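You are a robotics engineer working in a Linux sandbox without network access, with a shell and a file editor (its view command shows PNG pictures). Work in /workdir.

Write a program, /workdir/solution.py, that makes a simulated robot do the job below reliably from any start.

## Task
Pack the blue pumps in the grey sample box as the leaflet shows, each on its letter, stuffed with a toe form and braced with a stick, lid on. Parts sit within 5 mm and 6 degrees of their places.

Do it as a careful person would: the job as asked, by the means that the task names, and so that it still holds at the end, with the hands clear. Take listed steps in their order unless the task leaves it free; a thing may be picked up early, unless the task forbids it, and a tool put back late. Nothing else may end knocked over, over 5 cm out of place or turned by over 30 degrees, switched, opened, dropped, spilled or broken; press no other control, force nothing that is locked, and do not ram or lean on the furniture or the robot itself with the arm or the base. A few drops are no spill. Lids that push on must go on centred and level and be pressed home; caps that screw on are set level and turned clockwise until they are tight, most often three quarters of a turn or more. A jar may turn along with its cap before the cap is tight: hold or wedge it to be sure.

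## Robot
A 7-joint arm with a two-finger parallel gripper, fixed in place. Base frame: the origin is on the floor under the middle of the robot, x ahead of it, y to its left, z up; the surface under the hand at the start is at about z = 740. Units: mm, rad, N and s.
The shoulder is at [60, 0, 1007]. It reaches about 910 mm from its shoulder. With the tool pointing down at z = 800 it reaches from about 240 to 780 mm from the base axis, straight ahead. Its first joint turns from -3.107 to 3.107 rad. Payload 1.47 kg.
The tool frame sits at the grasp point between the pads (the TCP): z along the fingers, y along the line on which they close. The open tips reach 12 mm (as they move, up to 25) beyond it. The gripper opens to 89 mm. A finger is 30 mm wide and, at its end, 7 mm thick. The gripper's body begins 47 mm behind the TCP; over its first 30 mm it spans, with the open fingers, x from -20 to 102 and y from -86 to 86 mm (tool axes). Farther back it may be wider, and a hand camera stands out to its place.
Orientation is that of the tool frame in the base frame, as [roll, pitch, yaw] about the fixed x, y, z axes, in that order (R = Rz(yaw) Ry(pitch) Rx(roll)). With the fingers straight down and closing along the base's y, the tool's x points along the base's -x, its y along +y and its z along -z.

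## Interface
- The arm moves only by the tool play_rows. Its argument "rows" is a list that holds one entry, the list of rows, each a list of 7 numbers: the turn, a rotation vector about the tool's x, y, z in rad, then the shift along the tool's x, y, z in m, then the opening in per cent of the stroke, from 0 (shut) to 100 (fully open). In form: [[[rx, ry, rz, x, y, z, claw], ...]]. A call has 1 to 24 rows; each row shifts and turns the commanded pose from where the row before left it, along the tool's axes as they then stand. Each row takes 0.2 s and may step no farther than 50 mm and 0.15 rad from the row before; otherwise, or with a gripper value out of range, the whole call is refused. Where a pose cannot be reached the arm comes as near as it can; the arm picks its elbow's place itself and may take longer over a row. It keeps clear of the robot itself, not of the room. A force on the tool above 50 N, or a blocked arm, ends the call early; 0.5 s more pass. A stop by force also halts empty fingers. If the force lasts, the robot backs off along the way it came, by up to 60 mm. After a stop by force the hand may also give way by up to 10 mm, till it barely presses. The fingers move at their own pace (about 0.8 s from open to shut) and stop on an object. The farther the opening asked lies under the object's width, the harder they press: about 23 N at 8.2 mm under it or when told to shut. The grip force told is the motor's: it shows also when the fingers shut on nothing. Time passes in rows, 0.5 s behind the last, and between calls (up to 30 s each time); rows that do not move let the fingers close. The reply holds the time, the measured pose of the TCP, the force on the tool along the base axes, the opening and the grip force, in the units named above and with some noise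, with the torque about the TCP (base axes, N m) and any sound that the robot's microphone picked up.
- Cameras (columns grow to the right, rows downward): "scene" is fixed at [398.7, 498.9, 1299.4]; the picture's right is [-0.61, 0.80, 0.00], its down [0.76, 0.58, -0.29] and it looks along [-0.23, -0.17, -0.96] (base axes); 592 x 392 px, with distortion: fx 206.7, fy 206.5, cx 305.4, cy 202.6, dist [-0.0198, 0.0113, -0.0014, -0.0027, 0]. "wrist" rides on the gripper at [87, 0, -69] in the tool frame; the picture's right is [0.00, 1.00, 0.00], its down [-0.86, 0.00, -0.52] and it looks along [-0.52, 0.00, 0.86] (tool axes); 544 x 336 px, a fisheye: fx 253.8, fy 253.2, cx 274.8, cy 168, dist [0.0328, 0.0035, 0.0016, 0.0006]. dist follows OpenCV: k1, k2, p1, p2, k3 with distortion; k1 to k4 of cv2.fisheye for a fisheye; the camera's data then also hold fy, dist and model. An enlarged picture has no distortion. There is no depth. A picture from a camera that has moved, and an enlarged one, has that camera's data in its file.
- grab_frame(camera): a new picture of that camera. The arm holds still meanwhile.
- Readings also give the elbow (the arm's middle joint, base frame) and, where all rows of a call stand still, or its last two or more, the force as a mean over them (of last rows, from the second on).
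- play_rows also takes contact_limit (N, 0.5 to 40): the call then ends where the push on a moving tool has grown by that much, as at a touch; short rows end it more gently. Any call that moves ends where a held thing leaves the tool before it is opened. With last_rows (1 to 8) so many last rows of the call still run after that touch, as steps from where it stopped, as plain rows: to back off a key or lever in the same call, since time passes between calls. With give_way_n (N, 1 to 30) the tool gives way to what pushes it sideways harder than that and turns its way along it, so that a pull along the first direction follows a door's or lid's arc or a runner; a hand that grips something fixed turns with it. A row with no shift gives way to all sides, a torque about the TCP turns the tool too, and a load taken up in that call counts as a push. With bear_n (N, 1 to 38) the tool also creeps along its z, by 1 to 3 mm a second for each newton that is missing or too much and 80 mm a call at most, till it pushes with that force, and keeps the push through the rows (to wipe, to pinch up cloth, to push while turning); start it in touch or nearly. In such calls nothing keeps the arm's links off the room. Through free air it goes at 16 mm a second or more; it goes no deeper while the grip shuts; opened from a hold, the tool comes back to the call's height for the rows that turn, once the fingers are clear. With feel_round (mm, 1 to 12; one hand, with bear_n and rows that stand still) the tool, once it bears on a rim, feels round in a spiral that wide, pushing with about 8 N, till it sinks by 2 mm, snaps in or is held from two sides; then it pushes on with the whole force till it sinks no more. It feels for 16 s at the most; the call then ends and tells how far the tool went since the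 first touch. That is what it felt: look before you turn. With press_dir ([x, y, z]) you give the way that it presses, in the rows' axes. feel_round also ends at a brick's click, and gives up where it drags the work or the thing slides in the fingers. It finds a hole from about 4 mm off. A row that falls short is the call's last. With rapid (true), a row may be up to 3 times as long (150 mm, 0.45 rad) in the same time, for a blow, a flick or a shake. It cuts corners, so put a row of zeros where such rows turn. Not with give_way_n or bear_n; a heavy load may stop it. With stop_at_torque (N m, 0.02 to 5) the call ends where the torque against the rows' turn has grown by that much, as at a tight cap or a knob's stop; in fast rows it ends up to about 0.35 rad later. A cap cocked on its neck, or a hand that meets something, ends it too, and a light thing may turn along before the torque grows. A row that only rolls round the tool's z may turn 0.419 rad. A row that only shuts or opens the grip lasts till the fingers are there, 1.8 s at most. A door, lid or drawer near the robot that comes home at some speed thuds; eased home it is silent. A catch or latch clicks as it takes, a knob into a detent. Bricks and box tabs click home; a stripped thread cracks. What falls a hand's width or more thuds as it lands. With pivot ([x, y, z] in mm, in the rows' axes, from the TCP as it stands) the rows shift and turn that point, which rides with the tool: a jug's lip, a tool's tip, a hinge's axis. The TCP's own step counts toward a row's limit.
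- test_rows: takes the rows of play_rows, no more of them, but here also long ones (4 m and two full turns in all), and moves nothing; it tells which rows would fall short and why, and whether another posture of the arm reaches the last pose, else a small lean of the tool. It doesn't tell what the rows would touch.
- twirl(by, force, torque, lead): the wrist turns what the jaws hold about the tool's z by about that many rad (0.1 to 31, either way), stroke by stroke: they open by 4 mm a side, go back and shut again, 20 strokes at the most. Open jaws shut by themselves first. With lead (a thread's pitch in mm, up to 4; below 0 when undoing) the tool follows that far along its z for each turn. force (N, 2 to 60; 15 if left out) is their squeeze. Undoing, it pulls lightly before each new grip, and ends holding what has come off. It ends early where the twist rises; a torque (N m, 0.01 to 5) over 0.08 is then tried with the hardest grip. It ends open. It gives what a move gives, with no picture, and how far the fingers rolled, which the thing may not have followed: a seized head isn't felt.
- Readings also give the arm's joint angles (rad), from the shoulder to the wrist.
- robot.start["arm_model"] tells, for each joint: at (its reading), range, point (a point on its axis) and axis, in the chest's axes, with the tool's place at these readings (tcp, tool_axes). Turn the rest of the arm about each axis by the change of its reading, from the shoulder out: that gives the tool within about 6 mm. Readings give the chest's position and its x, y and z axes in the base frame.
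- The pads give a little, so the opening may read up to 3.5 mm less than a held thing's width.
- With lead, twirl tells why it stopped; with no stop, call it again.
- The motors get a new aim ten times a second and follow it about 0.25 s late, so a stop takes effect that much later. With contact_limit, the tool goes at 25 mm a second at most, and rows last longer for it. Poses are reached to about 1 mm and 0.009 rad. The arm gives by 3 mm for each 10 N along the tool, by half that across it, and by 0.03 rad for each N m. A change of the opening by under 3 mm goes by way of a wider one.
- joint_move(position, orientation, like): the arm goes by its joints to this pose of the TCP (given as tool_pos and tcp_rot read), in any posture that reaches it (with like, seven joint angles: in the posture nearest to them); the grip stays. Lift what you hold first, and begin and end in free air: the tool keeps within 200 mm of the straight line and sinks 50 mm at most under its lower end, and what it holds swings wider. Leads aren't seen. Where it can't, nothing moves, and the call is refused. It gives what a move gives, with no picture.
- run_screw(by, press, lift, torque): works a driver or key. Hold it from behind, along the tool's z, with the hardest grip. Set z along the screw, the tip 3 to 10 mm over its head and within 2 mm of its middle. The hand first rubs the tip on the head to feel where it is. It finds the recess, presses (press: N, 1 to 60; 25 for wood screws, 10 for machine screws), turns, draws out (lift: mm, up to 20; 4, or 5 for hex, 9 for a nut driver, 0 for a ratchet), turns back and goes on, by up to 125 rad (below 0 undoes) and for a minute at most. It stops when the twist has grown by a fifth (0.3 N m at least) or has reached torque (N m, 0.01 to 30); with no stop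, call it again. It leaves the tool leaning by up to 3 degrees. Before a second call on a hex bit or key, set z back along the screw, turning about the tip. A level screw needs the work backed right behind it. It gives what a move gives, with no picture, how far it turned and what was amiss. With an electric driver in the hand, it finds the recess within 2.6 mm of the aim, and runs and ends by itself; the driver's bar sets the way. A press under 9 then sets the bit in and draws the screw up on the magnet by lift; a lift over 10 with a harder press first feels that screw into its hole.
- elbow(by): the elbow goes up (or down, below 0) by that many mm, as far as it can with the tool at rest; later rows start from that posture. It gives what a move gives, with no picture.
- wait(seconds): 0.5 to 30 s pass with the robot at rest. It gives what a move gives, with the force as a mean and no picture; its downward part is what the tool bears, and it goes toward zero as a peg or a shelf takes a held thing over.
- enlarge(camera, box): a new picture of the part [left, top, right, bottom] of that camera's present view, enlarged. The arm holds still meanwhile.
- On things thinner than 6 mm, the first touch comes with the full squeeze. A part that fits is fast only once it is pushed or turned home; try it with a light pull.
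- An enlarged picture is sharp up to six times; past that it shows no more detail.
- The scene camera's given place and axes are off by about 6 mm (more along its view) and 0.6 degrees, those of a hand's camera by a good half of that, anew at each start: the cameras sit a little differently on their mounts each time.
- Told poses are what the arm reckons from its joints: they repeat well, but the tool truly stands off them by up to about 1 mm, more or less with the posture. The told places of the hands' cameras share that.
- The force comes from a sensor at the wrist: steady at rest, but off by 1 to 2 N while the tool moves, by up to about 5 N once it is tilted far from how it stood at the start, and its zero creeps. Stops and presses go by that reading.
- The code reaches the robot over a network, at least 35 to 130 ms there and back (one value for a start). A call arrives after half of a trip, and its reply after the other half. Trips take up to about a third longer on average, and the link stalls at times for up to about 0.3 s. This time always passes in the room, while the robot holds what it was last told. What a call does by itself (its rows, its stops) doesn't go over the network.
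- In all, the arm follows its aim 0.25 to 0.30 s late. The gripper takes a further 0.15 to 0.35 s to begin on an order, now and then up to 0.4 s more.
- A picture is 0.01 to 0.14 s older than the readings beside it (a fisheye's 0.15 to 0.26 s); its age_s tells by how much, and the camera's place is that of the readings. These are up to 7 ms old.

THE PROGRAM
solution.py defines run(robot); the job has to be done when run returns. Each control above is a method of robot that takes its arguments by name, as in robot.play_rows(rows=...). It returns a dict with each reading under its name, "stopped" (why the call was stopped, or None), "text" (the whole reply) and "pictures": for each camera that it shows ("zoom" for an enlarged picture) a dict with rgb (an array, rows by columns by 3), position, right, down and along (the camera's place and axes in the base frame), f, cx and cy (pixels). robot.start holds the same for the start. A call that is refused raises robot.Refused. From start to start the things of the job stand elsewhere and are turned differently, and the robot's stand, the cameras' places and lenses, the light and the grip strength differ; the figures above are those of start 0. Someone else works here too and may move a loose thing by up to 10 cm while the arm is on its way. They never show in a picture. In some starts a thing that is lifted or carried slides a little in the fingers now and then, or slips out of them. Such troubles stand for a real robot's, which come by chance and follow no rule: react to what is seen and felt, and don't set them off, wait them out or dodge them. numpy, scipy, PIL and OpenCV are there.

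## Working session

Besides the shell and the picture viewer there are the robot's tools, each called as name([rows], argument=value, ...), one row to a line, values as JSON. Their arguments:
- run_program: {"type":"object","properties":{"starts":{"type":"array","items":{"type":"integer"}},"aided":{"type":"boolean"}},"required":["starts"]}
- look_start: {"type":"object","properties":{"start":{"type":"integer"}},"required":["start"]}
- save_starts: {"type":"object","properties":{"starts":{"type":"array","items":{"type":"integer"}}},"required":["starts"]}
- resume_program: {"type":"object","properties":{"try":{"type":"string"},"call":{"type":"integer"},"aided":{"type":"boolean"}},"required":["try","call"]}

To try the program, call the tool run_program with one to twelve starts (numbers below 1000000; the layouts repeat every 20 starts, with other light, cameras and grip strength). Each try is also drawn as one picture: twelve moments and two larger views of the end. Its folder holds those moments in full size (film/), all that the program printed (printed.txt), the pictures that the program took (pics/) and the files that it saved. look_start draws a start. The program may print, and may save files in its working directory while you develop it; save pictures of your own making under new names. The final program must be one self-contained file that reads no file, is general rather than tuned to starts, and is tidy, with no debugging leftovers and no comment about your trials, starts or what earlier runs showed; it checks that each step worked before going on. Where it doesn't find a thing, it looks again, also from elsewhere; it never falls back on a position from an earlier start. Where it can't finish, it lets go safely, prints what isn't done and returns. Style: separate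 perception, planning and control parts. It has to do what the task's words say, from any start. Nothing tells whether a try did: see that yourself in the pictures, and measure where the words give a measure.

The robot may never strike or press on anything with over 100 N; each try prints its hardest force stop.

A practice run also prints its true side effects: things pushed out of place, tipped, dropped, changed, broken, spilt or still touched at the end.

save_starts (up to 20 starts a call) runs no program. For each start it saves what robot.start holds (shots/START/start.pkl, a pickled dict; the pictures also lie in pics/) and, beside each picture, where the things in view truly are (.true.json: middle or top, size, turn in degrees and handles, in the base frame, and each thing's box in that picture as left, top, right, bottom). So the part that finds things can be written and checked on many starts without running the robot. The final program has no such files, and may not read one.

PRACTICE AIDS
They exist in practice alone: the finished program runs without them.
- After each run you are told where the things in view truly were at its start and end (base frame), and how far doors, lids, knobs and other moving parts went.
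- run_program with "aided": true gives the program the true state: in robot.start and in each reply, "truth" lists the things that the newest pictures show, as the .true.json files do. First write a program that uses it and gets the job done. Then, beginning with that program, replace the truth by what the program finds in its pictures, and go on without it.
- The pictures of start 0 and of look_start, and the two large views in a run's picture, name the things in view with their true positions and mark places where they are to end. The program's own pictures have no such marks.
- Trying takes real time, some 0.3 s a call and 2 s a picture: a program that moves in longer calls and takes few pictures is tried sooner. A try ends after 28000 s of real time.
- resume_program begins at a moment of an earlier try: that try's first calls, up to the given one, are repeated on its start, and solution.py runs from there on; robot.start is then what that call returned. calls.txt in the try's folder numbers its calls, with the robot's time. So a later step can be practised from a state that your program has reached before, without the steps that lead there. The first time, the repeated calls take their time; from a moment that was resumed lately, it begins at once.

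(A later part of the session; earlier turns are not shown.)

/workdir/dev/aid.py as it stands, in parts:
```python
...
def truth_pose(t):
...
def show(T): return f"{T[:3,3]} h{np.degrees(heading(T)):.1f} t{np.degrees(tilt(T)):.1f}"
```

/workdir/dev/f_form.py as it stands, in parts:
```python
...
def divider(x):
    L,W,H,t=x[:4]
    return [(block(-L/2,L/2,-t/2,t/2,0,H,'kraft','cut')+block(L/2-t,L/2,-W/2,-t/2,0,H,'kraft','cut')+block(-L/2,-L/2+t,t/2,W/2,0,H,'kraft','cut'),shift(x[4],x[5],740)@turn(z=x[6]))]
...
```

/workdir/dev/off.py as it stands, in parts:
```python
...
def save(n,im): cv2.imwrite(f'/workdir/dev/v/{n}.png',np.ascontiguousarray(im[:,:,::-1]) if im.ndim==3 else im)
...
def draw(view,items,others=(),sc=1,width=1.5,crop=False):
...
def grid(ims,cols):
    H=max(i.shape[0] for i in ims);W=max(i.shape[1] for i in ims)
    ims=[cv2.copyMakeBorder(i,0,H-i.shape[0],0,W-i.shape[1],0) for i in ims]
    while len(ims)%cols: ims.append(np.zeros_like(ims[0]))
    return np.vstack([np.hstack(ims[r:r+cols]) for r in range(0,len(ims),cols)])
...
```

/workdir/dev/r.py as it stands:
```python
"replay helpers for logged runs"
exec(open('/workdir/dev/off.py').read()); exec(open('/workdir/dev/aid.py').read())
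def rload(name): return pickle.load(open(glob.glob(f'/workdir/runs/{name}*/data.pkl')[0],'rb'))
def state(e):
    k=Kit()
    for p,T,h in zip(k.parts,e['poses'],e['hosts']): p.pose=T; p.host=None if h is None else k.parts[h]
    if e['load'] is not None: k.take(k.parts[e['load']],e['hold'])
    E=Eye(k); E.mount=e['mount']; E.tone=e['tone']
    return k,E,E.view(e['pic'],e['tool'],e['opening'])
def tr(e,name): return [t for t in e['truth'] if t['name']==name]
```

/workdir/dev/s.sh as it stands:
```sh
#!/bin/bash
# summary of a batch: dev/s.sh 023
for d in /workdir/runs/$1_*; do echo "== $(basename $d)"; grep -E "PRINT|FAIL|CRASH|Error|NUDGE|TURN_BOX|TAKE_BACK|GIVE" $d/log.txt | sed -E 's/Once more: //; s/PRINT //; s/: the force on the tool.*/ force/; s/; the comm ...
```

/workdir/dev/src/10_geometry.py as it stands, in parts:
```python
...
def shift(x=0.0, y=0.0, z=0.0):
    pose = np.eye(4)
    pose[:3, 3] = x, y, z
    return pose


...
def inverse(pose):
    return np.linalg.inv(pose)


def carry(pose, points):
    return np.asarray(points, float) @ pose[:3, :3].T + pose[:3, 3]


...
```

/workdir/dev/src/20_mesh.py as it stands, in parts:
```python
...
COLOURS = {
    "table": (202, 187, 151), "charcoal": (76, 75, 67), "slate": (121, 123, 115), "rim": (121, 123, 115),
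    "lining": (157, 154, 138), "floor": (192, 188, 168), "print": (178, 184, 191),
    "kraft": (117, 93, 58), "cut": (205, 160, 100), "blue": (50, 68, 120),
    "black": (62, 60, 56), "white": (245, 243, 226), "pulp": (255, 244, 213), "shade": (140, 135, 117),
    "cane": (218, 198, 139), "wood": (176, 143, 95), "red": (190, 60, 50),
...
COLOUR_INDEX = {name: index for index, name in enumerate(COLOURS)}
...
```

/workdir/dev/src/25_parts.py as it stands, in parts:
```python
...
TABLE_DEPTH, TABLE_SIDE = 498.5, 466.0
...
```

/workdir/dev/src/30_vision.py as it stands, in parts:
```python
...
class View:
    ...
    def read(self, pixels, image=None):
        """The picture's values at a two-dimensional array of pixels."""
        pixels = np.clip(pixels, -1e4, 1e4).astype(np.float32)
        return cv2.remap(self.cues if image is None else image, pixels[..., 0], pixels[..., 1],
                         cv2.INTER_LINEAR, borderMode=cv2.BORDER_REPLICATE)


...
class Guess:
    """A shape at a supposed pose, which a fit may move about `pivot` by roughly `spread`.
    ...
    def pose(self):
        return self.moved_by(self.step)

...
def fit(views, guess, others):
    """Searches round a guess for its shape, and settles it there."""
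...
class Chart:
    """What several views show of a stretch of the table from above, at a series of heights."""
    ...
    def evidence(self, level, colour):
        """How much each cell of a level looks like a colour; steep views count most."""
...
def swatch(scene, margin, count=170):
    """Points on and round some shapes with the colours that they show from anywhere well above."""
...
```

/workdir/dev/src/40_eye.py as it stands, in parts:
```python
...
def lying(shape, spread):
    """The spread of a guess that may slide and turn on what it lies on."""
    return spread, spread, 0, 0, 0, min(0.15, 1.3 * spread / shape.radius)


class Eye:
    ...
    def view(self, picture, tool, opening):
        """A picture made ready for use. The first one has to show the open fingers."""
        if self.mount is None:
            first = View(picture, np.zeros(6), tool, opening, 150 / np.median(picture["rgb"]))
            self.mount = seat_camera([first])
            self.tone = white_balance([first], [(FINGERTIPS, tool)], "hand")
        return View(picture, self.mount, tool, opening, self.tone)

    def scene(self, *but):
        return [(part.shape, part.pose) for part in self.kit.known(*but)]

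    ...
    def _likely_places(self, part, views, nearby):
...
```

run_program(starts=[75,76,77,78,79,80,81,82], aided=true)

```text
start 75: the program ran to its end; ended at 646 s after 294 calls; force stops 0; side effects: none; picture: runs/031_start75/film.png
truly, at the start (base frame, mm): sample box middle [364.0, 357.0, 787.0], turned -44.0 degrees; sample box lid middle [146.0, 537.0, 756.0], turned 44.0 degrees; box divider middle [257.0, 251.0, 775.0], turned -48.0 degrees; left blue pump middle [550.0, 111.0, 781.0], turned -135.0 degrees; pulp toe form middle [560.0, 251.0, 755.0], turned -147.0 degrees; shoe stick middle [665.0, 263.0, 759.0], turned -142.0 degrees; right blue pump middle [473.0, 41.0, 781.0], turned -132.0 degrees; pulp toe form middle [638.0, 147.0, 755.0], turned -131.0 degrees; shoe stick middle [698.0, 289.0, 759.0], turned -142.0 degrees; drying sachet middle [713.0, 116.0, 748.0], turned -27.0 degrees; heel tip carton middle [297.0, 696.0, 752.0], turned -123.0 degrees
truly, at the end (base frame, mm): sample box middle [363.0, 359.0, 787.0], turned -45.0 degrees; sample box lid middle [360.0, 360.0, 820.0], turned -45.0 degrees; leaflet middle [510.0, 510.0, 963.0], turned -45.0 degrees; stick rest middle [682.0, 276.0, 750.0], turned -52.0 degrees
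truly, parts that move: pink shoebox right inner wall turns from 90 (shut) to 0 (open) degrees: 0 at the start, 0 to 0 on the way, 0 at the end; pink shoebox right wall top turns from 90 (shut) to 0 (open) degrees: 0 at the start, 0 to 0 on the way, 0 at the end

start 76: the program ran to its end; ended at 59 s after 34 calls; force stops 0; side effects: none; picture: runs/031_start76/film.png
truly, at the start (base frame, mm): sample box middle [505.0, 15.0, 787.0], turned -90.0 degrees; sample box lid middle [486.0, 314.0, 756.0], turned -6.0 degrees; box divider middle [361.0, 6.0, 775.0], turned -89.0 degrees; left blue pump middle [468.0, -314.0, 781.0], turned -180.0 degrees; pulp toe form middle [575.0, -245.0, 755.0], turned -170.0 degrees; shoe stick middle [666.0, -283.0, 759.0], turned 161.0 degrees; right blue pump middle [379.0, -314.0, 781.0], turned -180.0 degrees; pulp toe form middle [562.0, -329.0, 755.0], turned -180.0 degrees; shoe stick middle [706.0, -297.0, 759.0], turned 161.0 degrees; drying sachet middle [550.0, -403.0, 748.0], turned -69.0 degrees; heel tip carton middle [744.0, 319.0, 752.0], turned 160.0 degrees; leaflet middle [722.0, 0.0, 963.0], turned -90.0 degrees
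truly, at the end (base frame, mm): sample box middle [505.0, 15.0, 787.0], turned -90.0 degrees; sample box lid middle [486.0, 314.0, 756.0], turned -6.0 degrees; box divider middle [361.0, 6.0, 775.0], turned -89.0 degrees; left blue pump middle [468.0, -314.0, 781.0], turned -180.0 degrees; pulp toe form middle [575.0, -245.0, 755.0], turned -170.0 degrees; shoe stick middle [666.0, -283.0, 759.0], turned 161.0 degrees; right blue pump middle [379.0, -314.0, 781.0], turned -180.0 degrees; pulp toe form middle [562.0, -329.0, 755.0], turned -180.0 degrees; shoe stick middle [706.0, -297.0, 759.0], turned 161.0 degrees; drying sachet middle [550.0, -403.0, 748.0], turned -69.0 degrees; heel tip carton middle [744.0, 319.0, 752.0], turned 160.0 degrees; size label middle [352.0, 650.0, 815.0], turned -90.0 degrees; label feeder middle [389.0, 650.0, 777.0], turned -90.0 degrees

start 77: the program ran to its end; ended at 653 s after 300 calls; force stops 0; side effects: none; picture: runs/031_start77/film.png
truly, at the start (base frame, mm): sample box middle [373.0, 374.0, 787.0], turned -41.0 degrees; sample box lid middle [105.0, 599.0, 756.0], turned 47.0 degrees; box divider middle [275.0, 239.0, 775.0], turned -45.0 degrees; left blue pump middle [569.0, 106.0, 781.0], turned -135.0 degrees; pulp toe form middle [559.0, 252.0, 755.0], turned -148.0 degrees; shoe stick middle [684.0, 254.0, 759.0], turned -133.0 degrees; right blue pump middle [473.0, 50.0, 781.0], turned -134.0 degrees; pulp toe form middle [634.0, 197.0, 755.0], turned -118.0 degrees; shoe stick middle [713.0, 284.0, 759.0], turned -133.0 degrees; drying sachet middle [703.0, 125.0, 748.0], turned -53.0 degrees; heel tip carton middle [280.0, 738.0, 752.0], turned -107.0 degrees; leaflet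 middle [510.0, 510.0, 963.0], turned -45.0 degrees; stick rest middle [698.0, 269.0, 750.0], turned -43.0 degrees
truly, at the end (base frame, mm): sample box middle [371.0, 377.0, 787.0], turned -42.0 degrees; sample box lid middle [369.0, 377.0, 820.0], turned -42.0 degrees; leaflet middle [510.0, 510.0, 963.0], turned -45.0 degrees; stick rest middle [698.0, 268.0, 750.0], turned -43.0 degrees
truly, parts that move: pink shoebox right inner wall turns from 90 (shut) to 0 (open) degrees: 0 at the start, 0 to 0 on the way, 0 at the end; pink shoebox right wall top turns from 90 (shut) to 0 (open) degrees: 0 at the start, 0 to 0 on the way, 0 at the end

start 78: the program ran to its end; ended at 404 s after 196 calls; force stops 0; side effects: none; picture: runs/031_start78/film.png
truly, at the start (base frame, mm): sample box middle [363.0, 376.0, 787.0], turned -43.0 degrees; sample box lid middle [117.0, 581.0, 756.0], turned 48.0 degrees; box divider middle [235.0, 272.0, 775.0], turned -39.0 degrees; left blue pump middle [553.0, 109.0, 781.0], turned -135.0 degrees; pulp toe form middle [547.0, 248.0, 755.0], turned -132.0 degrees; shoe stick middle [681.0, 215.0, 759.0], turned -127.0 degrees; right blue pump middle [468.0, 38.0, 781.0], turned -137.0 degrees; pulp toe form middle [601.0, 188.0, 755.0], turned -134.0 degrees; shoe stick middle [706.0, 249.0, 759.0], turned -127.0 degrees; drying sachet middle [691.0, 94.0, 748.0], turned -61.0 degrees; heel tip carton middle [329.0, 699.0, 752.0], turned -109.0 degrees; leaflet middle [510.0, 510.0, 963.0], turned -45.0 degrees
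truly, at the end (base frame, mm): sample box middle [358.0, 380.0, 787.0], turned -43.0 degrees; sample box lid middle [117.0, 581.0, 756.0], turned 48.0 degrees; box divider middle [341.0, 396.0, 777.0], turned 137.0 degrees; left blue pump middle [370.0, 426.0, 783.0], turned -132.0 degrees; pulp toe form middle [411.0, 390.0, 763.0], turned -133.0 degrees; shoe stick middle [558.0, 254.0, 743.0], turned -143.0 degrees; right blue pump middle [307.0, 357.0, 783.0], turned 48.0 degrees; pulp toe form middle [265.0, 394.0, 763.0], turned 51.0 degrees; shoe stick middle [706.0, 249.0, 759.0], turned -127.0 degrees; drying sachet middle [691.0, 94.0, 748.0], turned -61.0 degrees; heel tip carton middle [329.0, 699.0, 752.0], turned -109.0 degrees; stick rest middle [693.0, 231.0, 750.0], turned -37.0 degrees; leaflet middle [510.0, 510.0, 963.0], turned -45.0 degrees; flannel middle [742.0, -97.0, 757.0], its own corners [[656.0, -161.0, 742.0], [757.0, -135.0, 742.0], [834.0, -45.0, 741.0], [714.0, -35.0, 741.0]], 23% lying open

start 79: the program ran to its end; ended at 711 s after 324 calls; force stops 0; side effects: none; picture: runs/031_start79/film.png
truly, at the start (base frame, mm): sample box middle [523.0, -2.0, 787.0], turned -94.0 degrees; sample box lid middle [495.0, 344.0, 756.0], turned -2.0 degrees; box divider middle [355.0, -36.0, 775.0], turned -90.0 degrees; left blue pump middle [473.0, -320.0, 781.0], turned 178.0 degrees; pulp toe form middle [561.0, -253.0, 755.0], turned 178.0 degrees; shoe stick middle [625.0, -357.0, 759.0], turned 179.0 degrees; right blue pump middle [360.0, -305.0, 781.0], turned -179.0 degrees; pulp toe form middle [558.0, -357.0, 755.0], turned -176.0 degrees; shoe stick middle [667.0, -358.0, 759.0], turned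 179.0 degrees; drying sachet middle [556.0, -425.0, 748.0], turned -90.0 degrees; heel tip carton middle [710.0, 298.0, 752.0], turned -154.0 degrees; flannel middle [456.0, -593.0, 757.0], its own corners [[350.0, -578.0, 742.0], [440.0, -631.0, 742.0], [558.0, -621.0, 741.0], [480.0, -529.0, 741.0]], 23% lying open
truly, at the end (base frame, mm): sample box middle [523.0, -2.0, 787.0], turned -94.0 degrees; sample box lid middle [523.0, 0.0, 820.0], turned -94.0 degrees; leaflet middle [722.0, 0.0, 963.0], turned -90.0 degrees; stick rest middle [645.0, -357.0, 750.0], turned -91.0 degrees
truly, parts that move: pink shoebox right inner wall turns from 90 (shut) to 0 (open) degrees: 0 at the start, 0 to 0 on the way, 0 at the end; pink shoebox right wall top turns from 90 (shut) to 0 (open) degrees: 0 at the start, 0 to 0 on the way, 0 at the end; pink shoebox right outer wall turns from 90 (shut) to 0 (open) degrees: -0 at the start, -0 to -0 on the way, -0 at the end

start 80: the program ran to its end; ended at 723 s after 321 calls; force stops 0; side effects: none; picture: runs/031_start80/film.png
truly, at the start (base frame, mm): sample box middle [365.0, 390.0, 787.0], turned -45.0 degrees; sample box lid middle [126.0, 577.0, 756.0], turned 44.0 degrees; box divider middle [252.0, 272.0, 775.0], turned -44.0 degrees; left blue pump middle [553.0, 119.0, 781.0], turned -136.0 degrees; pulp toe form middle [548.0, 238.0, 755.0], turned -130.0 degrees; shoe stick middle [721.0, 229.0, 759.0], turned -96.0 degrees; right blue pump middle [487.0, 27.0, 781.0], turned -131.0 degrees; pulp toe form middle [630.0, 157.0, 755.0], turned -135.0 degrees; shoe stick middle [726.0, 271.0, 759.0], turned -96.0 degrees; drying sachet middle [700.0, 94.0, 748.0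], turned -37.0 degrees; heel tip carton middle [300.0, 748.0, 752.0], turned -111.0 degrees
truly, at the end (base frame, mm): sample box middle [364.0, 391.0, 787.0], turned -45.0 degrees; sample box lid middle [364.0, 392.0, 820.0], turned -45.0 degrees; leaflet middle [510.0, 510.0, 963.0], turned -45.0 degrees; stick rest middle [724.0, 249.0, 750.0], turned -6.0 degrees
truly, parts that move: pink shoebox right inner wall turns from 90 (shut) to 0 (open) degrees: 0 at the start, 0 to 0 on the way, 0 at the end; pink shoebox right wall top turns from 90 (shut) to 0 (open) degrees: 0 at the start, 0 to 0 on the way, 0 at the end

start 81: the program ran to its end; ended at 698 s after 334 calls; force stops 0; side effects: none; picture: runs/031_start81/film.png
truly, at the start (base frame, mm): sample box middle [522.0, -7.0, 787.0], turned -90.0 degrees; sample box lid middle [501.0, 333.0, 756.0], turned 3.0 degrees; box divider middle [360.0, 45.0, 775.0], turned -93.0 degrees; left blue pump middle [468.0, -314.0, 781.0], turned -180.0 degrees; pulp toe form middle [559.0, -215.0, 755.0], turned -179.0 degrees; shoe stick middle [635.0, -359.0, 759.0], turned -166.0 degrees; right blue pump middle [364.0, -326.0, 781.0], turned 177.0 degrees; pulp toe form middle [556.0, -334.0, 755.0], turned -180.0 degrees; shoe stick middle [675.0, -349.0, 759.0], turned -166.0 degrees; drying sachet middle [547.0, -405.0, 748.0], turned -89.0 degrees; heel tip carton middle [736.0, 248.0, 752.0], turned -162.0 degrees; leaflet middle [722.0, 0.0, 963.0], turned -90.0 degrees
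truly, at the end (base frame, mm): sample box middle [522.0, -5.0, 787.0], turned -90.0 degrees; sample box lid middle [521.0, -3.0, 820.0], turned -90.0 degrees; leaflet middle [722.0, 0.0, 963.0], turned -90.0 degrees; stick rest middle [654.0, -354.0, 750.0], turned -76.0 degrees
truly, parts that move: pink shoebox right inner wall turns from 90 (shut) to 0 (open) degrees: 0 at the start, 0 to 0 on the way, 0 at the end; pink shoebox right wall top turns from 90 (shut) to 0 (open) degrees: 0 at the start, 0 to 0 on the way, 0 at the end; pink shoebox right outer wall turns from 90 (shut) to 0 (open) degrees: -0 at the start, -0 to -0 on the way, -0 at the end

start 82: the program ran to its end; ended at 727 s after 327 calls; force stops 0; side effects: none; picture: runs/031_start82/film.png
truly, at the start (base frame, mm): sample box middle [520.0, 17.0, 787.0], turned -84.0 degrees; sample box lid middle [496.0, 322.0, 756.0], turned -7.0 degrees; box divider middle [355.0, 35.0, 775.0], turned -93.0 degrees; left blue pump middle [470.0, -320.0, 781.0], turned 178.0 degrees; pulp toe form middle [584.0, -228.0, 755.0], turned 168.0 degrees; shoe stick middle [674.0, -299.0, 759.0], turned 165.0 degrees; right blue pump middle [362.0, -311.0, 781.0], turned 179.0 degrees; pulp toe form middle [577.0, -315.0, 755.0], turned 167.0 degrees; shoe stick middle [714.0, -310.0, 759.0], turned 165.0 degrees; drying sachet middle [564.0, -408.0, 748.0], turned -76.0 degrees; heel tip carton middle [734.0, 247.0, 752.0], turned 149.0 degrees; leaflet middle [722.0, 0.0, 963.0], turned -90.0 degrees
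truly, at the end (base frame, mm): sample box middle [521.0, 18.0, 787.0], turned -84.0 degrees; sample box lid middle [521.0, 19.0, 820.0], turned -84.0 degrees; leaflet middle [722.0, 0.0, 963.0], turned -90.0 degrees; stick rest middle [695.0, -305.0, 750.0], turned -105.0 degrees
truly, parts that move: pink shoebox right inner wall turns from 90 (shut) to 0 (open) degrees: 0 at the start, 0 to 0 on the way, 0 at the end; pink shoebox right wall top turns from 90 (shut) to 0 (open) degrees: 0 at the start, 0 to 0 on the way, 0 at the end; pink shoebox right outer wall turns from 90 (shut) to 0 (open) degrees: -0 at the start, -0 to -0 on the way, -0 at the end
```

```bash
cd /workdir; dev/s.sh 031 100 9; cut -c1-200 runs/031_start76/log.txt | head -20; grep -A24 "FETCH stick" runs/031_start78/log.txt | head -30 | cut -c1-160
```

```text
== 031_start75
[608|278] NUDGE_LID 
== 031_start76
[15|11] #3 locat divider FAIL m0.05 n428 c0.16 - 
[43|21] #6 locat divider FAIL m0.03 n302 c0.05 - 
[59|34] #10 locat divider FAIL m0.03 n304 c0.05 - 
[59|34] Not done: the divider is not to be seen. Still out of the box: lid, divider, left pump, ri
[59|34] GIVE_UP 
== 031_start77
[615|284] NUDGE_LID 
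== 031_start78
[294|138] stopped in row 8: the held thing left the tool
[359|170] the box is not where it was.
[364|174] the box is not where it was.
[367|177] #41 refit stick FAIL m0.30 n52 c0.25 (28.0,1.8,-4.6,3.9|t14/158) dh [0. 0. 0.] [0. 0. 0.]
[367|177] the stick is not seen in the hand.
[370|180] #42 refit stick FAIL m0.30 n55 c0.24 (27.8,2.0,-4.6,3.9|t14/158) dh [0. 0. 0.] [0. 0. 0.]
[370|180] the stick is not seen in the hand.
[378|185] #44 refit stick FAIL m0.29 n49 c0.23 (25.9,3.6,-12.4,4.9|t14/153) dh [0. 0. 0.] [-0. 0. 0.
[378|185] the stick is not seen in the hand.
== 031_start79
[64|27] stopped in row 8: the held thing left the tool
[539|242] stopped in row 15: the held thing left the tool
[671|307] NUDGE_LID 
== 031_start80
[146|69] the right pump is not where it was.
[685|305] NUDGE_LID 
== 031_start81
[16|12] #3 locat toe form FAIL m0.21 n125 c0.72 - 
[269|133] the toe form does not go in.
[659|317] NUDGE_LID 
== 031_start82
[683|308] NUDGE_LID 
[15|11]   #3 locat divider FAIL m0.05 n428 c0.16 - 
[43|21]   #6 locat divider FAIL m0.03 n302 c0.05 - 
[59|34]   #10 locat divider FAIL m0.03 n304 c0.05 - 
[59|34] SURVEY box(-1.5,1.9,0.0,0.4 lid(-1.2,-0.6,0.0,0.3 divider- left pu(-2.0,1.4,-0.5,0.1 right p(-3.1,1.2,-0.5,-0.1 stick r(1.4,0.6,0.0,-0.5 stick(2.6,-1.2,0.0,0.1 stick(0.8,-1.1,0.0,0.2 carton(1.
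[59|34] PRINT Not done: the divider is not to be seen. Still out of the box: lid, divider, left pump, ri
[59|34] GIVE_UP 
[59|34] END cpu 19
[264|126] FETCH stick
[273|130]   #31 locat stick OK m0.76 n104 c0.91 (1.2,0.0,0.0,0.3|t0/9) 
[278|132]   #32 still stick OK m0.78 n123 c0.86 (1.2,0.0,0.0,0.3|t0/9) fit(0.8,-0.2,0.0,0.4|t0/9)
[282|134]   shut 6.8
[287|136] DELIVER stick
[294|138]   SLIDE stick [112.   21.5 108.8] at [ 288. -223.    4.] tilt 173
[294|138]   STOP row 8: the held thing left the tool; the comman F [-1.6  1.8 -0.3] w 0.0
[294|138] PRINT Once more: stopped in row 8: the held thing left the tool; the commanded pose is now the m
[296|139]   SLIDE stick [-4.9 -0.8  0.6] at [ 288. -223.    4.] tilt 173
[300|142]   #33 locat stick OK m0.65 n26 c0.98 (28.3,-1.2,-0.5,-0.5|t0/173) 
[300|142] FETCH stick
[300|142] DRAG stick
[312|146]   #34 locat stick OK m0.54 n34 c0.97 (27.4,-0.7,-0.5,-0.3|t0/173) 
[316|148]   #35 still stick OK m0.44 n98 c0.68 (27.4,-0.7,-0.5,-0.3|t0/173) fit(27.0,-0.3,-0.5,-0.4|t0/173)
[334|157]   #36 locat stick OK m0.60 n32 c0.98 (28.4,-0.8,0.5,-0.3|t0/171) 
[340|161]   #37 locat stick OK m0.63 n43 c0.90 (29.1,-0.2,0.5,-0.3|t0/171) 
[345|163]   #38 still stick OK m0.55 n122 c0.70 (29.1,-0.2,0.5,-0.3|t0/171) fit(29.0,-0.2,0.5,-0.4|t0/171)
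[349|165]   shut 6.8
[356|167] DELIVER stick
[359|170]   #39 locat box OK m0.47 n73 c0.47 (-14.1,-0.6,0.0,0.4|t0/0) 
[359|170] PRINT Once more: the box is not where it was.
[361|171] DELIVER stick
[364|174]   #40 locat box OK m0.46 n92 c0.45 (-2.7,-0.1,0.0,0.5|t0/0) 
[364|174] PRINT Once more: the box is not where it was.
[364|174] DELIVER stick
[367|177]   #41 locat box OK m0.43 n90 c0.44 (-2.4,-0.3,0.0,0.4|t0/0) 
[367|177]   #41 refit stick FAIL m0.30 n52 c0.25 (28.0,1.8,-4.6,3.9|t14/158) dh [0. 0. 0.] [0. 0. 0.]
[367|177] PRINT Once more: the stick is not seen in the hand.
[367|177] DELIVER stick
[370|180]   #42 locat box OK m0.46 n80 c0.48 (-2.3,-0.2,0.0,0.3|t0/0) 
```

```bash
cd /workdir; cat > /tmp/a.py <<'E'
exec(open('/workdir/dev/r.py').read())
D=rload('031_start76'); e=D[6]; k,E,v=state(D[-1]); v=E.view(D[2]['pic'],D[2]['tool'],D[2]['opening']); T=truth_pose(tr(D[2],'box divider')[0]); sh=k.divider.shape
g=fit([v],Guess(sh,T,lying(sh,3)),E.scene()); print(g.merit,g.support,g.colour,E.tone)
a=draw(v,[(sh,g.pose)],E.scene())
D=rload('031_start78'); ims=[a]
for n in(33,35,41):
    e=D[n]; k,E,v=state(e); p=k.sticks[0] if k.load is None else k.load
    p=min(k.sticks,key=lambda s:abs(s.pose[2,3]-743)) if k.load is None else k.load
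    ims.append(draw(v,[(p.shape,p.pose)],E.scene(p)))
save('a',grid(ims,2))
E
python3 /tmp/a.py; sed -n '/^def settle/,$p' dev/src/30_vision.py | tail -n +9; grep -A22 "^COLOURS" dev/src/20_mesh.py
```

```text
0.603810067120149 0.6305273267272352 0.8455651155702628 [1.3 1.4 1.3]
            row = np.zeros((len(outline.points), len(guesses) + 1, 6))
            row[:, k] = guesses[k].slopes(outline)
            if mount is not None:
                row[:, -1] = mount_slopes(outline, guesses[k].placed(outline.view))
            offset, worth = outline.match(width)
            rows.append(row.reshape(len(row), -1))
            offsets.append(offset)
            worths.append(worth * outline.weights * min(1, 60 / len(row)))
            noises.append(np.hypot(0.4, 0.4 * outline.scales))
            reaches.append(np.maximum(0.7 * width * outline.scales, 0.9))
        rows, offsets, worths, noises, reaches = map(np.concatenate, (rows, offsets, worths, noises, reaches))
        so_far = np.concatenate([guess.step for guess in guesses]
                                + [np.zeros(6) if mount is None else mount / MOUNT_SPREAD])
        step = np.zeros(len(so_far))
        for _ in range(8):
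            weights = worths / (noises * (1 + ((offsets - rows @ step) / reaches) ** 2)) ** 2
            step = np.linalg.solve(rows.T @ (rows * weights[:, None]) + np.eye(len(step)),
                                   rows.T @ (weights * offsets) - so_far)
        for guess, change in zip(guesses, step.reshape(-1, 6)):
            guess.step = guess.step + change
        if mount is not None:
            mount = mount + step[-6:] * MOUNT_SPREAD
            for view in views:
                view.remount(mount)
    rate(views, guesses, others)
    return mount


def mount_slopes(outline, pose):
    return np.stack([outline.slide(pose, motion(0.01 * k * MOUNT_SPREAD)) for k in np.eye(6)], 1) / 0.01


def rate(views, guesses, others):
    """Notes how much of each guess's outline is in view, and what share of that lies on edges."""
    totals = np.zeros((len(guesses), 3))
    for k, outline in outlines(views, guesses, others, 3):
        offset, worth = outline.match(1.0)
        close = np.exp(-0.5 * (offset / np.maximum(1.1 * outline.scales, 1.0)) ** 2)
        total, colouring = outline.weights.sum(), outline.colouring()
        totals[k] += total, (worth * close) @ outline.weights, total * colouring.sum() / max(len(colouring), 1)
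    for guess, (total, hit, coloured) in zip(guesses, totals):
        guess.seen, guess.support, guess.colour = total, hit / max(total, 1e-6), coloured / max(total, 1e-6)


def fit(views, guess, others):
    """Searches round a guess for its shape, and settles it there."""
    reach = 2.2 * max(guess.spread[:3].max(), guess.spread[3:].max() * guess.shape.radius * 0.7)
    seen = [outline for _, outline in outlines(views, [guess], others, reach)]
    if seen:
        guess.step = guess.step + best_step(seen, [guess.slopes(outline) for outline in seen])
        settle(views, [guess], others, (2.5, 1.4, 0.9))
    return guess


def seat_camera(views):
    """A first estimate of how the camera sits on the hand, from where it sees the open fingers."""
    fingers = Guess(FINGERTIPS, np.eye(4), np.zeros(6), rides=True)
    mount = np.zeros(6)
    for _ in range(2):
        seen = [outline for _, outline in outlines(views, [fingers], [], 16)]
        shifts = np.array([1, 1, 1, 0, 0, 0])
        slopes = [mount_slopes(outline, outline.view.tool) * shifts for outline in seen]
        mount = mount + best_step(seen, slopes) * shifts * MOUNT_SPREAD
        for view in views:
            view.remount(mount)
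    return settle(views, [fingers], [], (1.5, 0.8), mount)


def white_balance(views, scene, colour):
    """Gains for red, green and blue that give what has a known colour in the scene that colour."""
    samples = []
    for view in views:
        pixels = view.lattice(4).reshape(-1, 2)
        _, colours, owners = cast(view.origin, view.rays(pixels), scene + view.hand * (colour != "hand"))
        pixels = pixels[(colours == COLOUR_INDEX[colour]) & (owners == 0) & view.shows(pixels)]
        if len(pixels):
            samples.append(view.read(pixels[None], cv2.GaussianBlur(view.rgb.astype(np.float32), (0, 0), 1.5))[0])
    return COLOURS[colour] / np.median(np.concatenate(samples), axis=0)


class Chart:
    """What several views show of a stretch of the table from above, at a series of heights."""

    UNSEEN = 0.15

    def __init__(self, views, middle, size, cell, hiding=()):
        self.views, self.cell = views, cell
        self.frame = middle @ shift(-size[0] / 2, -size[1] / 2)
        x, y = np.meshgrid(*(np.arange(0, extent, cell) for extent in size), indexing="ij")
        self.points = carry(self.frame, np.stack([x, y, 0 * x], axis=-1))
        self.open = [self._open_pixels(view, [*view.hand, *hiding]) for view in views]
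        self.layers = {}

    @staticmethod
    def _open_pixels(view, hiding):
        """Where the view shows a surface that things may lie on, rather than a known thing."""
        pixels = view.lattice(4)
        colours = cast(view.origin, view.rays(pixels.reshape(-1, 2)), hiding)[1].reshape(pixels.shape[:2])
        free = np.isin(colours, [COLOUR_INDEX[c] for c in ("table", "ground", "steel", "green", "floor", "print")])
        return cv2.resize((free & view.shows(pixels)).astype(np.float32), tuple(view.size.tolist()))

    def evidence(self, level, colour):
        """How much each cell of a level looks like a colour; steep views count most."""
        if level not in self.layers:
            points, self.layers[level] = self.points + 10 * level * UP, []
            for view, free in zip(self.views, self.open):
                pixels = view.project(points)
                weight = unit(view.origin - points)[..., 2].clip(0) ** 6 * view.shows(pixels)
                weight *= view.read(pixels, free) > 0.99
                self.layers[level].append((weight.astype(np.float32), view.read(pixels, view.tints)))
        total, weights, table = 0.003 * self.UNSEEN, 0.003, COLOUR_INDEX["table"]
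        for weight, tints in self.layers[level]:
            rival = 0 if colour == table else 0.8 * likeness(tints, table)
            total, weights = total + weight * likeness(tints, colour) * (1 - rival), weights + weight
        return total / weights

    def search(self, points, colours, count, twofold=False):
        """The likeliest poses, best first, for a pattern of coloured points."""
        reach = np.linalg.norm(points[:, :2], axis=1).max()
        pad, (rows, columns) = int(reach / self.cell) + 2, self.points.shape[:2]
        keys = list(zip(np.rint(points[:, 2] / 10).astype(int), colours))
        padded = {key: np.pad(self.evidence(*key), pad, constant_values=self.UNSEEN) for key in set(keys)}
        angles = np.arange(0, np.pi * (2 - twofold), min(rad(15), 2 * self.cell / reach))
        scores = np.zeros((len(angles), rows, columns), np.float32)
        for angle, score in zip(angles, scores):
            cells = np.rint(carry(turn(z=angle), points)[:, :2] / self.cell).astype(int) + pad
            for (i, j), key in zip(cells, keys):
                score += padded[key][i:i + rows, j:j + columns]
        poses = []
        for _ in range(count):
            k, i, j = np.unravel_index(scores.argmax(), scores.shape)
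            poses.append(self.frame @ shift(i * self.cell, j * self.cell) @ turn(z=angles[k]))
            near = int(np.ceil(0.3 * reach / self.cell))
            alike = np.abs(wrap((angles - angles[k]) * (1 + twofold))) < rad(35) * (1 + twofold)
            scores[alike, max(i - near, 0):i + near + 1, max(j - near, 0):j + near + 1] = -1
        return poses


def swatch(scene, margin, count=170):
    """Points on and round some shapes with the colours that they show from anywhere well above."""
    corners = np.concatenate([carry(pose, shape.corners) for shape, pose in scene])
    low, high = corners.min(axis=0), corners.max(axis=0)
    random = np.random.default_rng(0)
    border = 4 + 2 * margin + 0.25 * high[2]
    aims = random.uniform(low - (border, border, 0), high + (border, border, 0), (3000, 3))
    eyes = (low + high) / 2 + 3000 * np.array([(x, y, 1) for x in (-0.2, 0.2) for y in (-0.2, 0.2)])
    eye = eyes[random.integers(len(eyes), size=len(aims))]
    points, colours = np.zeros_like(aims), np.zeros(len(aims), int)
    for origin in eyes:
        mine = np.all(eye == origin, axis=1)
        rays = unit(aims[mine] - origin)
        depth, colours[mine], _ = cast(origin, rays, scene)
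        points[mine] = origin + rays * np.minimum(depth, (-1 - origin[2]) / rays[:, 2])[:, None]
    steady = np.all([cast(origin, unit(points - origin), scene)[1] == colours for origin in eyes], axis=0)
    points, colours = points[steady], colours[steady]
    odds = 1 / np.sqrt(np.bincount(colours))[colours]
    chosen = random.choice(len(points), count, replace=False, p=odds / odds.sum())
    return points[chosen], colours[chosen]




def table_swatch():
    """Coloured points to either side of the table's three free edges."""
    marks = []
    for gap_to_edge in (12, 30):
        for y in np.linspace(-TABLE_SIDE + 30, TABLE_SIDE - 30, 30):
            marks += [(gap_to_edge, y, "table"), (-gap_to_edge, y, "ground")]
        for x, (side, colour) in itertools.product(np.linspace(20, TABLE_DEPTH - 20, 16), ((1, "steel"), (-1, "green"))):
            marks += [(x, side * (TABLE_SIDE - gap_to_edge), "table"), (x, side * (TABLE_SIDE + gap_to_edge), colour)]
    return np.array([(x, y, 0) for x, y, _ in marks]), np.array([COLOUR_INDEX[colour] for *_, colour in marks])
COLOURS = {
    "table": (202, 187, 151), "charcoal": (76, 75, 67), "slate": (121, 123, 115), "rim": (121, 123, 115),
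    "lining": (157, 154, 138), "floor": (192, 188, 168), "print": (178, 184, 191),
    "kraft": (117, 93, 58), "cut": (205, 160, 100), "blue": (50, 68, 120),
    "black": (62, 60, 56), "white": (245, 243, 226), "pulp": (255, 244, 213), "shade": (140, 135, 117),
    "cane": (218, 198, 139), "wood": (176, 143, 95), "red": (190, 60, 50),
    "band": (120, 180, 222), "hand": (49, 47, 41), "ground": (90, 91, 81),
    "steel": (138, 153, 158), "green": (131, 154, 121), "paper": (218, 209, 183),
}
COLOUR_INDEX = {name: index for index, name in enumerate(COLOURS)}
PALETTE = np.array(list(COLOURS.values()), np.float32)


def sheet(grid, colours, closed=False):
    """Triangles between the rows of a grid of points; one colour, or one for each strip."""
    grid = np.asarray(grid, float)
    if closed:
        grid = np.concatenate([grid, grid[:, :1]], axis=1)
    if isinstance(colours, str):
        colours = [colours] * (len(grid) - 1)
    pieces = []
    for low, high, colour in zip(grid, grid[1:], colours):
        pieces.append((np.stack([low[:-1], low[1:], high[1:]], axis=1), colour))
```

View /workdir/dev/v/a.png

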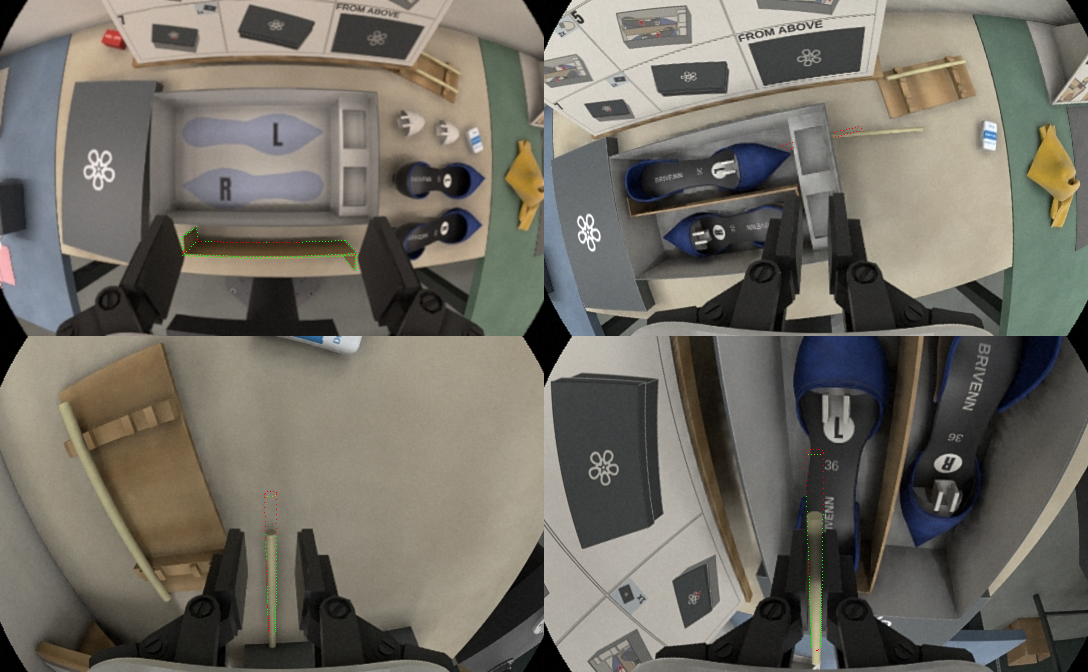

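```bash
cd /workdir; cat > /tmp/a.py <<'E'
exec(open('/workdir/dev/r.py').read())
D=rload('031_start76'); k,E,v=state(D[-1]); V=[E.view(e['pic'],e['tool'],e['opening']) for e in D[:4]]; T=truth_pose(tr(D[2],'box divider')[0]); p=k.divider
print(show(T)); 
for P in E._likely_places(p,V,False): print(show(P))
cell=5.9; pts,cols=swatch([(p.shape,np.eye(4))],cell); print({list(COLOURS)[c]:int((cols==c).sum()) for c in set(cols)})
ch=Chart(V,k.station.pose@shift(TABLE_DEPTH/2),(TABLE_DEPTH+20,2*TABLE_SIDE+20),cell,E.scene(p))
ims=[cv2.resize((255*ch.evidence(l,COLOUR_INDEX[c])).clip(0,255).astype(np.uint8)[::-1,::-1],None,fx=2,fy=2,interpolation=0) for l,c in((0,'table'),(2,'kraft'),(5,'kraft'),(7,'cut'))]
save('a',grid([cv2.cvtColor(i,cv2.COLOR_GRAY2RGB) for i in ims],2))
for P in [T]+E._likely_places(p,V,False)[:2]:
    c=np.rint(carry(inverse(ch.frame)@P,pts)[:,:2]/cell).astype(int); s=[ch.evidence(int(round(z/10)),co)[i,j] if 0<=i<ch.points.shape[0] and 0<=j<ch.points.shape[1] else .15 for (i,j),z,co in zip(c,pts[:,2],cols)]; s=np.array(s)
    print({list(COLOURS)[c]:round(float(s[cols==c].sum()),1) for c in set(cols)})
E
python3 /tmp/a.py
```

```text
[361.   6. 740.] h-89.0 t0.0
[ 571.5 -292.3  740. ] h86.1 t0.0
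[ 652.5 -404.3  740. ] h0.1 t0.0
[ 559.1 -354.6  740. ] h86.1 t0.0
[365.7   6.4 740. ] h90.0 t0.0
{'table': 106, 'cut': 22, 'kraft': 42}
{'table': 61.1, 'cut': 7.3, 'kraft': 35.8}
{'table': 82.1, 'cut': 0.5, 'kraft': 3.6}
{'table': 80.2, 'cut': 0.5, 'kraft': 1.1}
```

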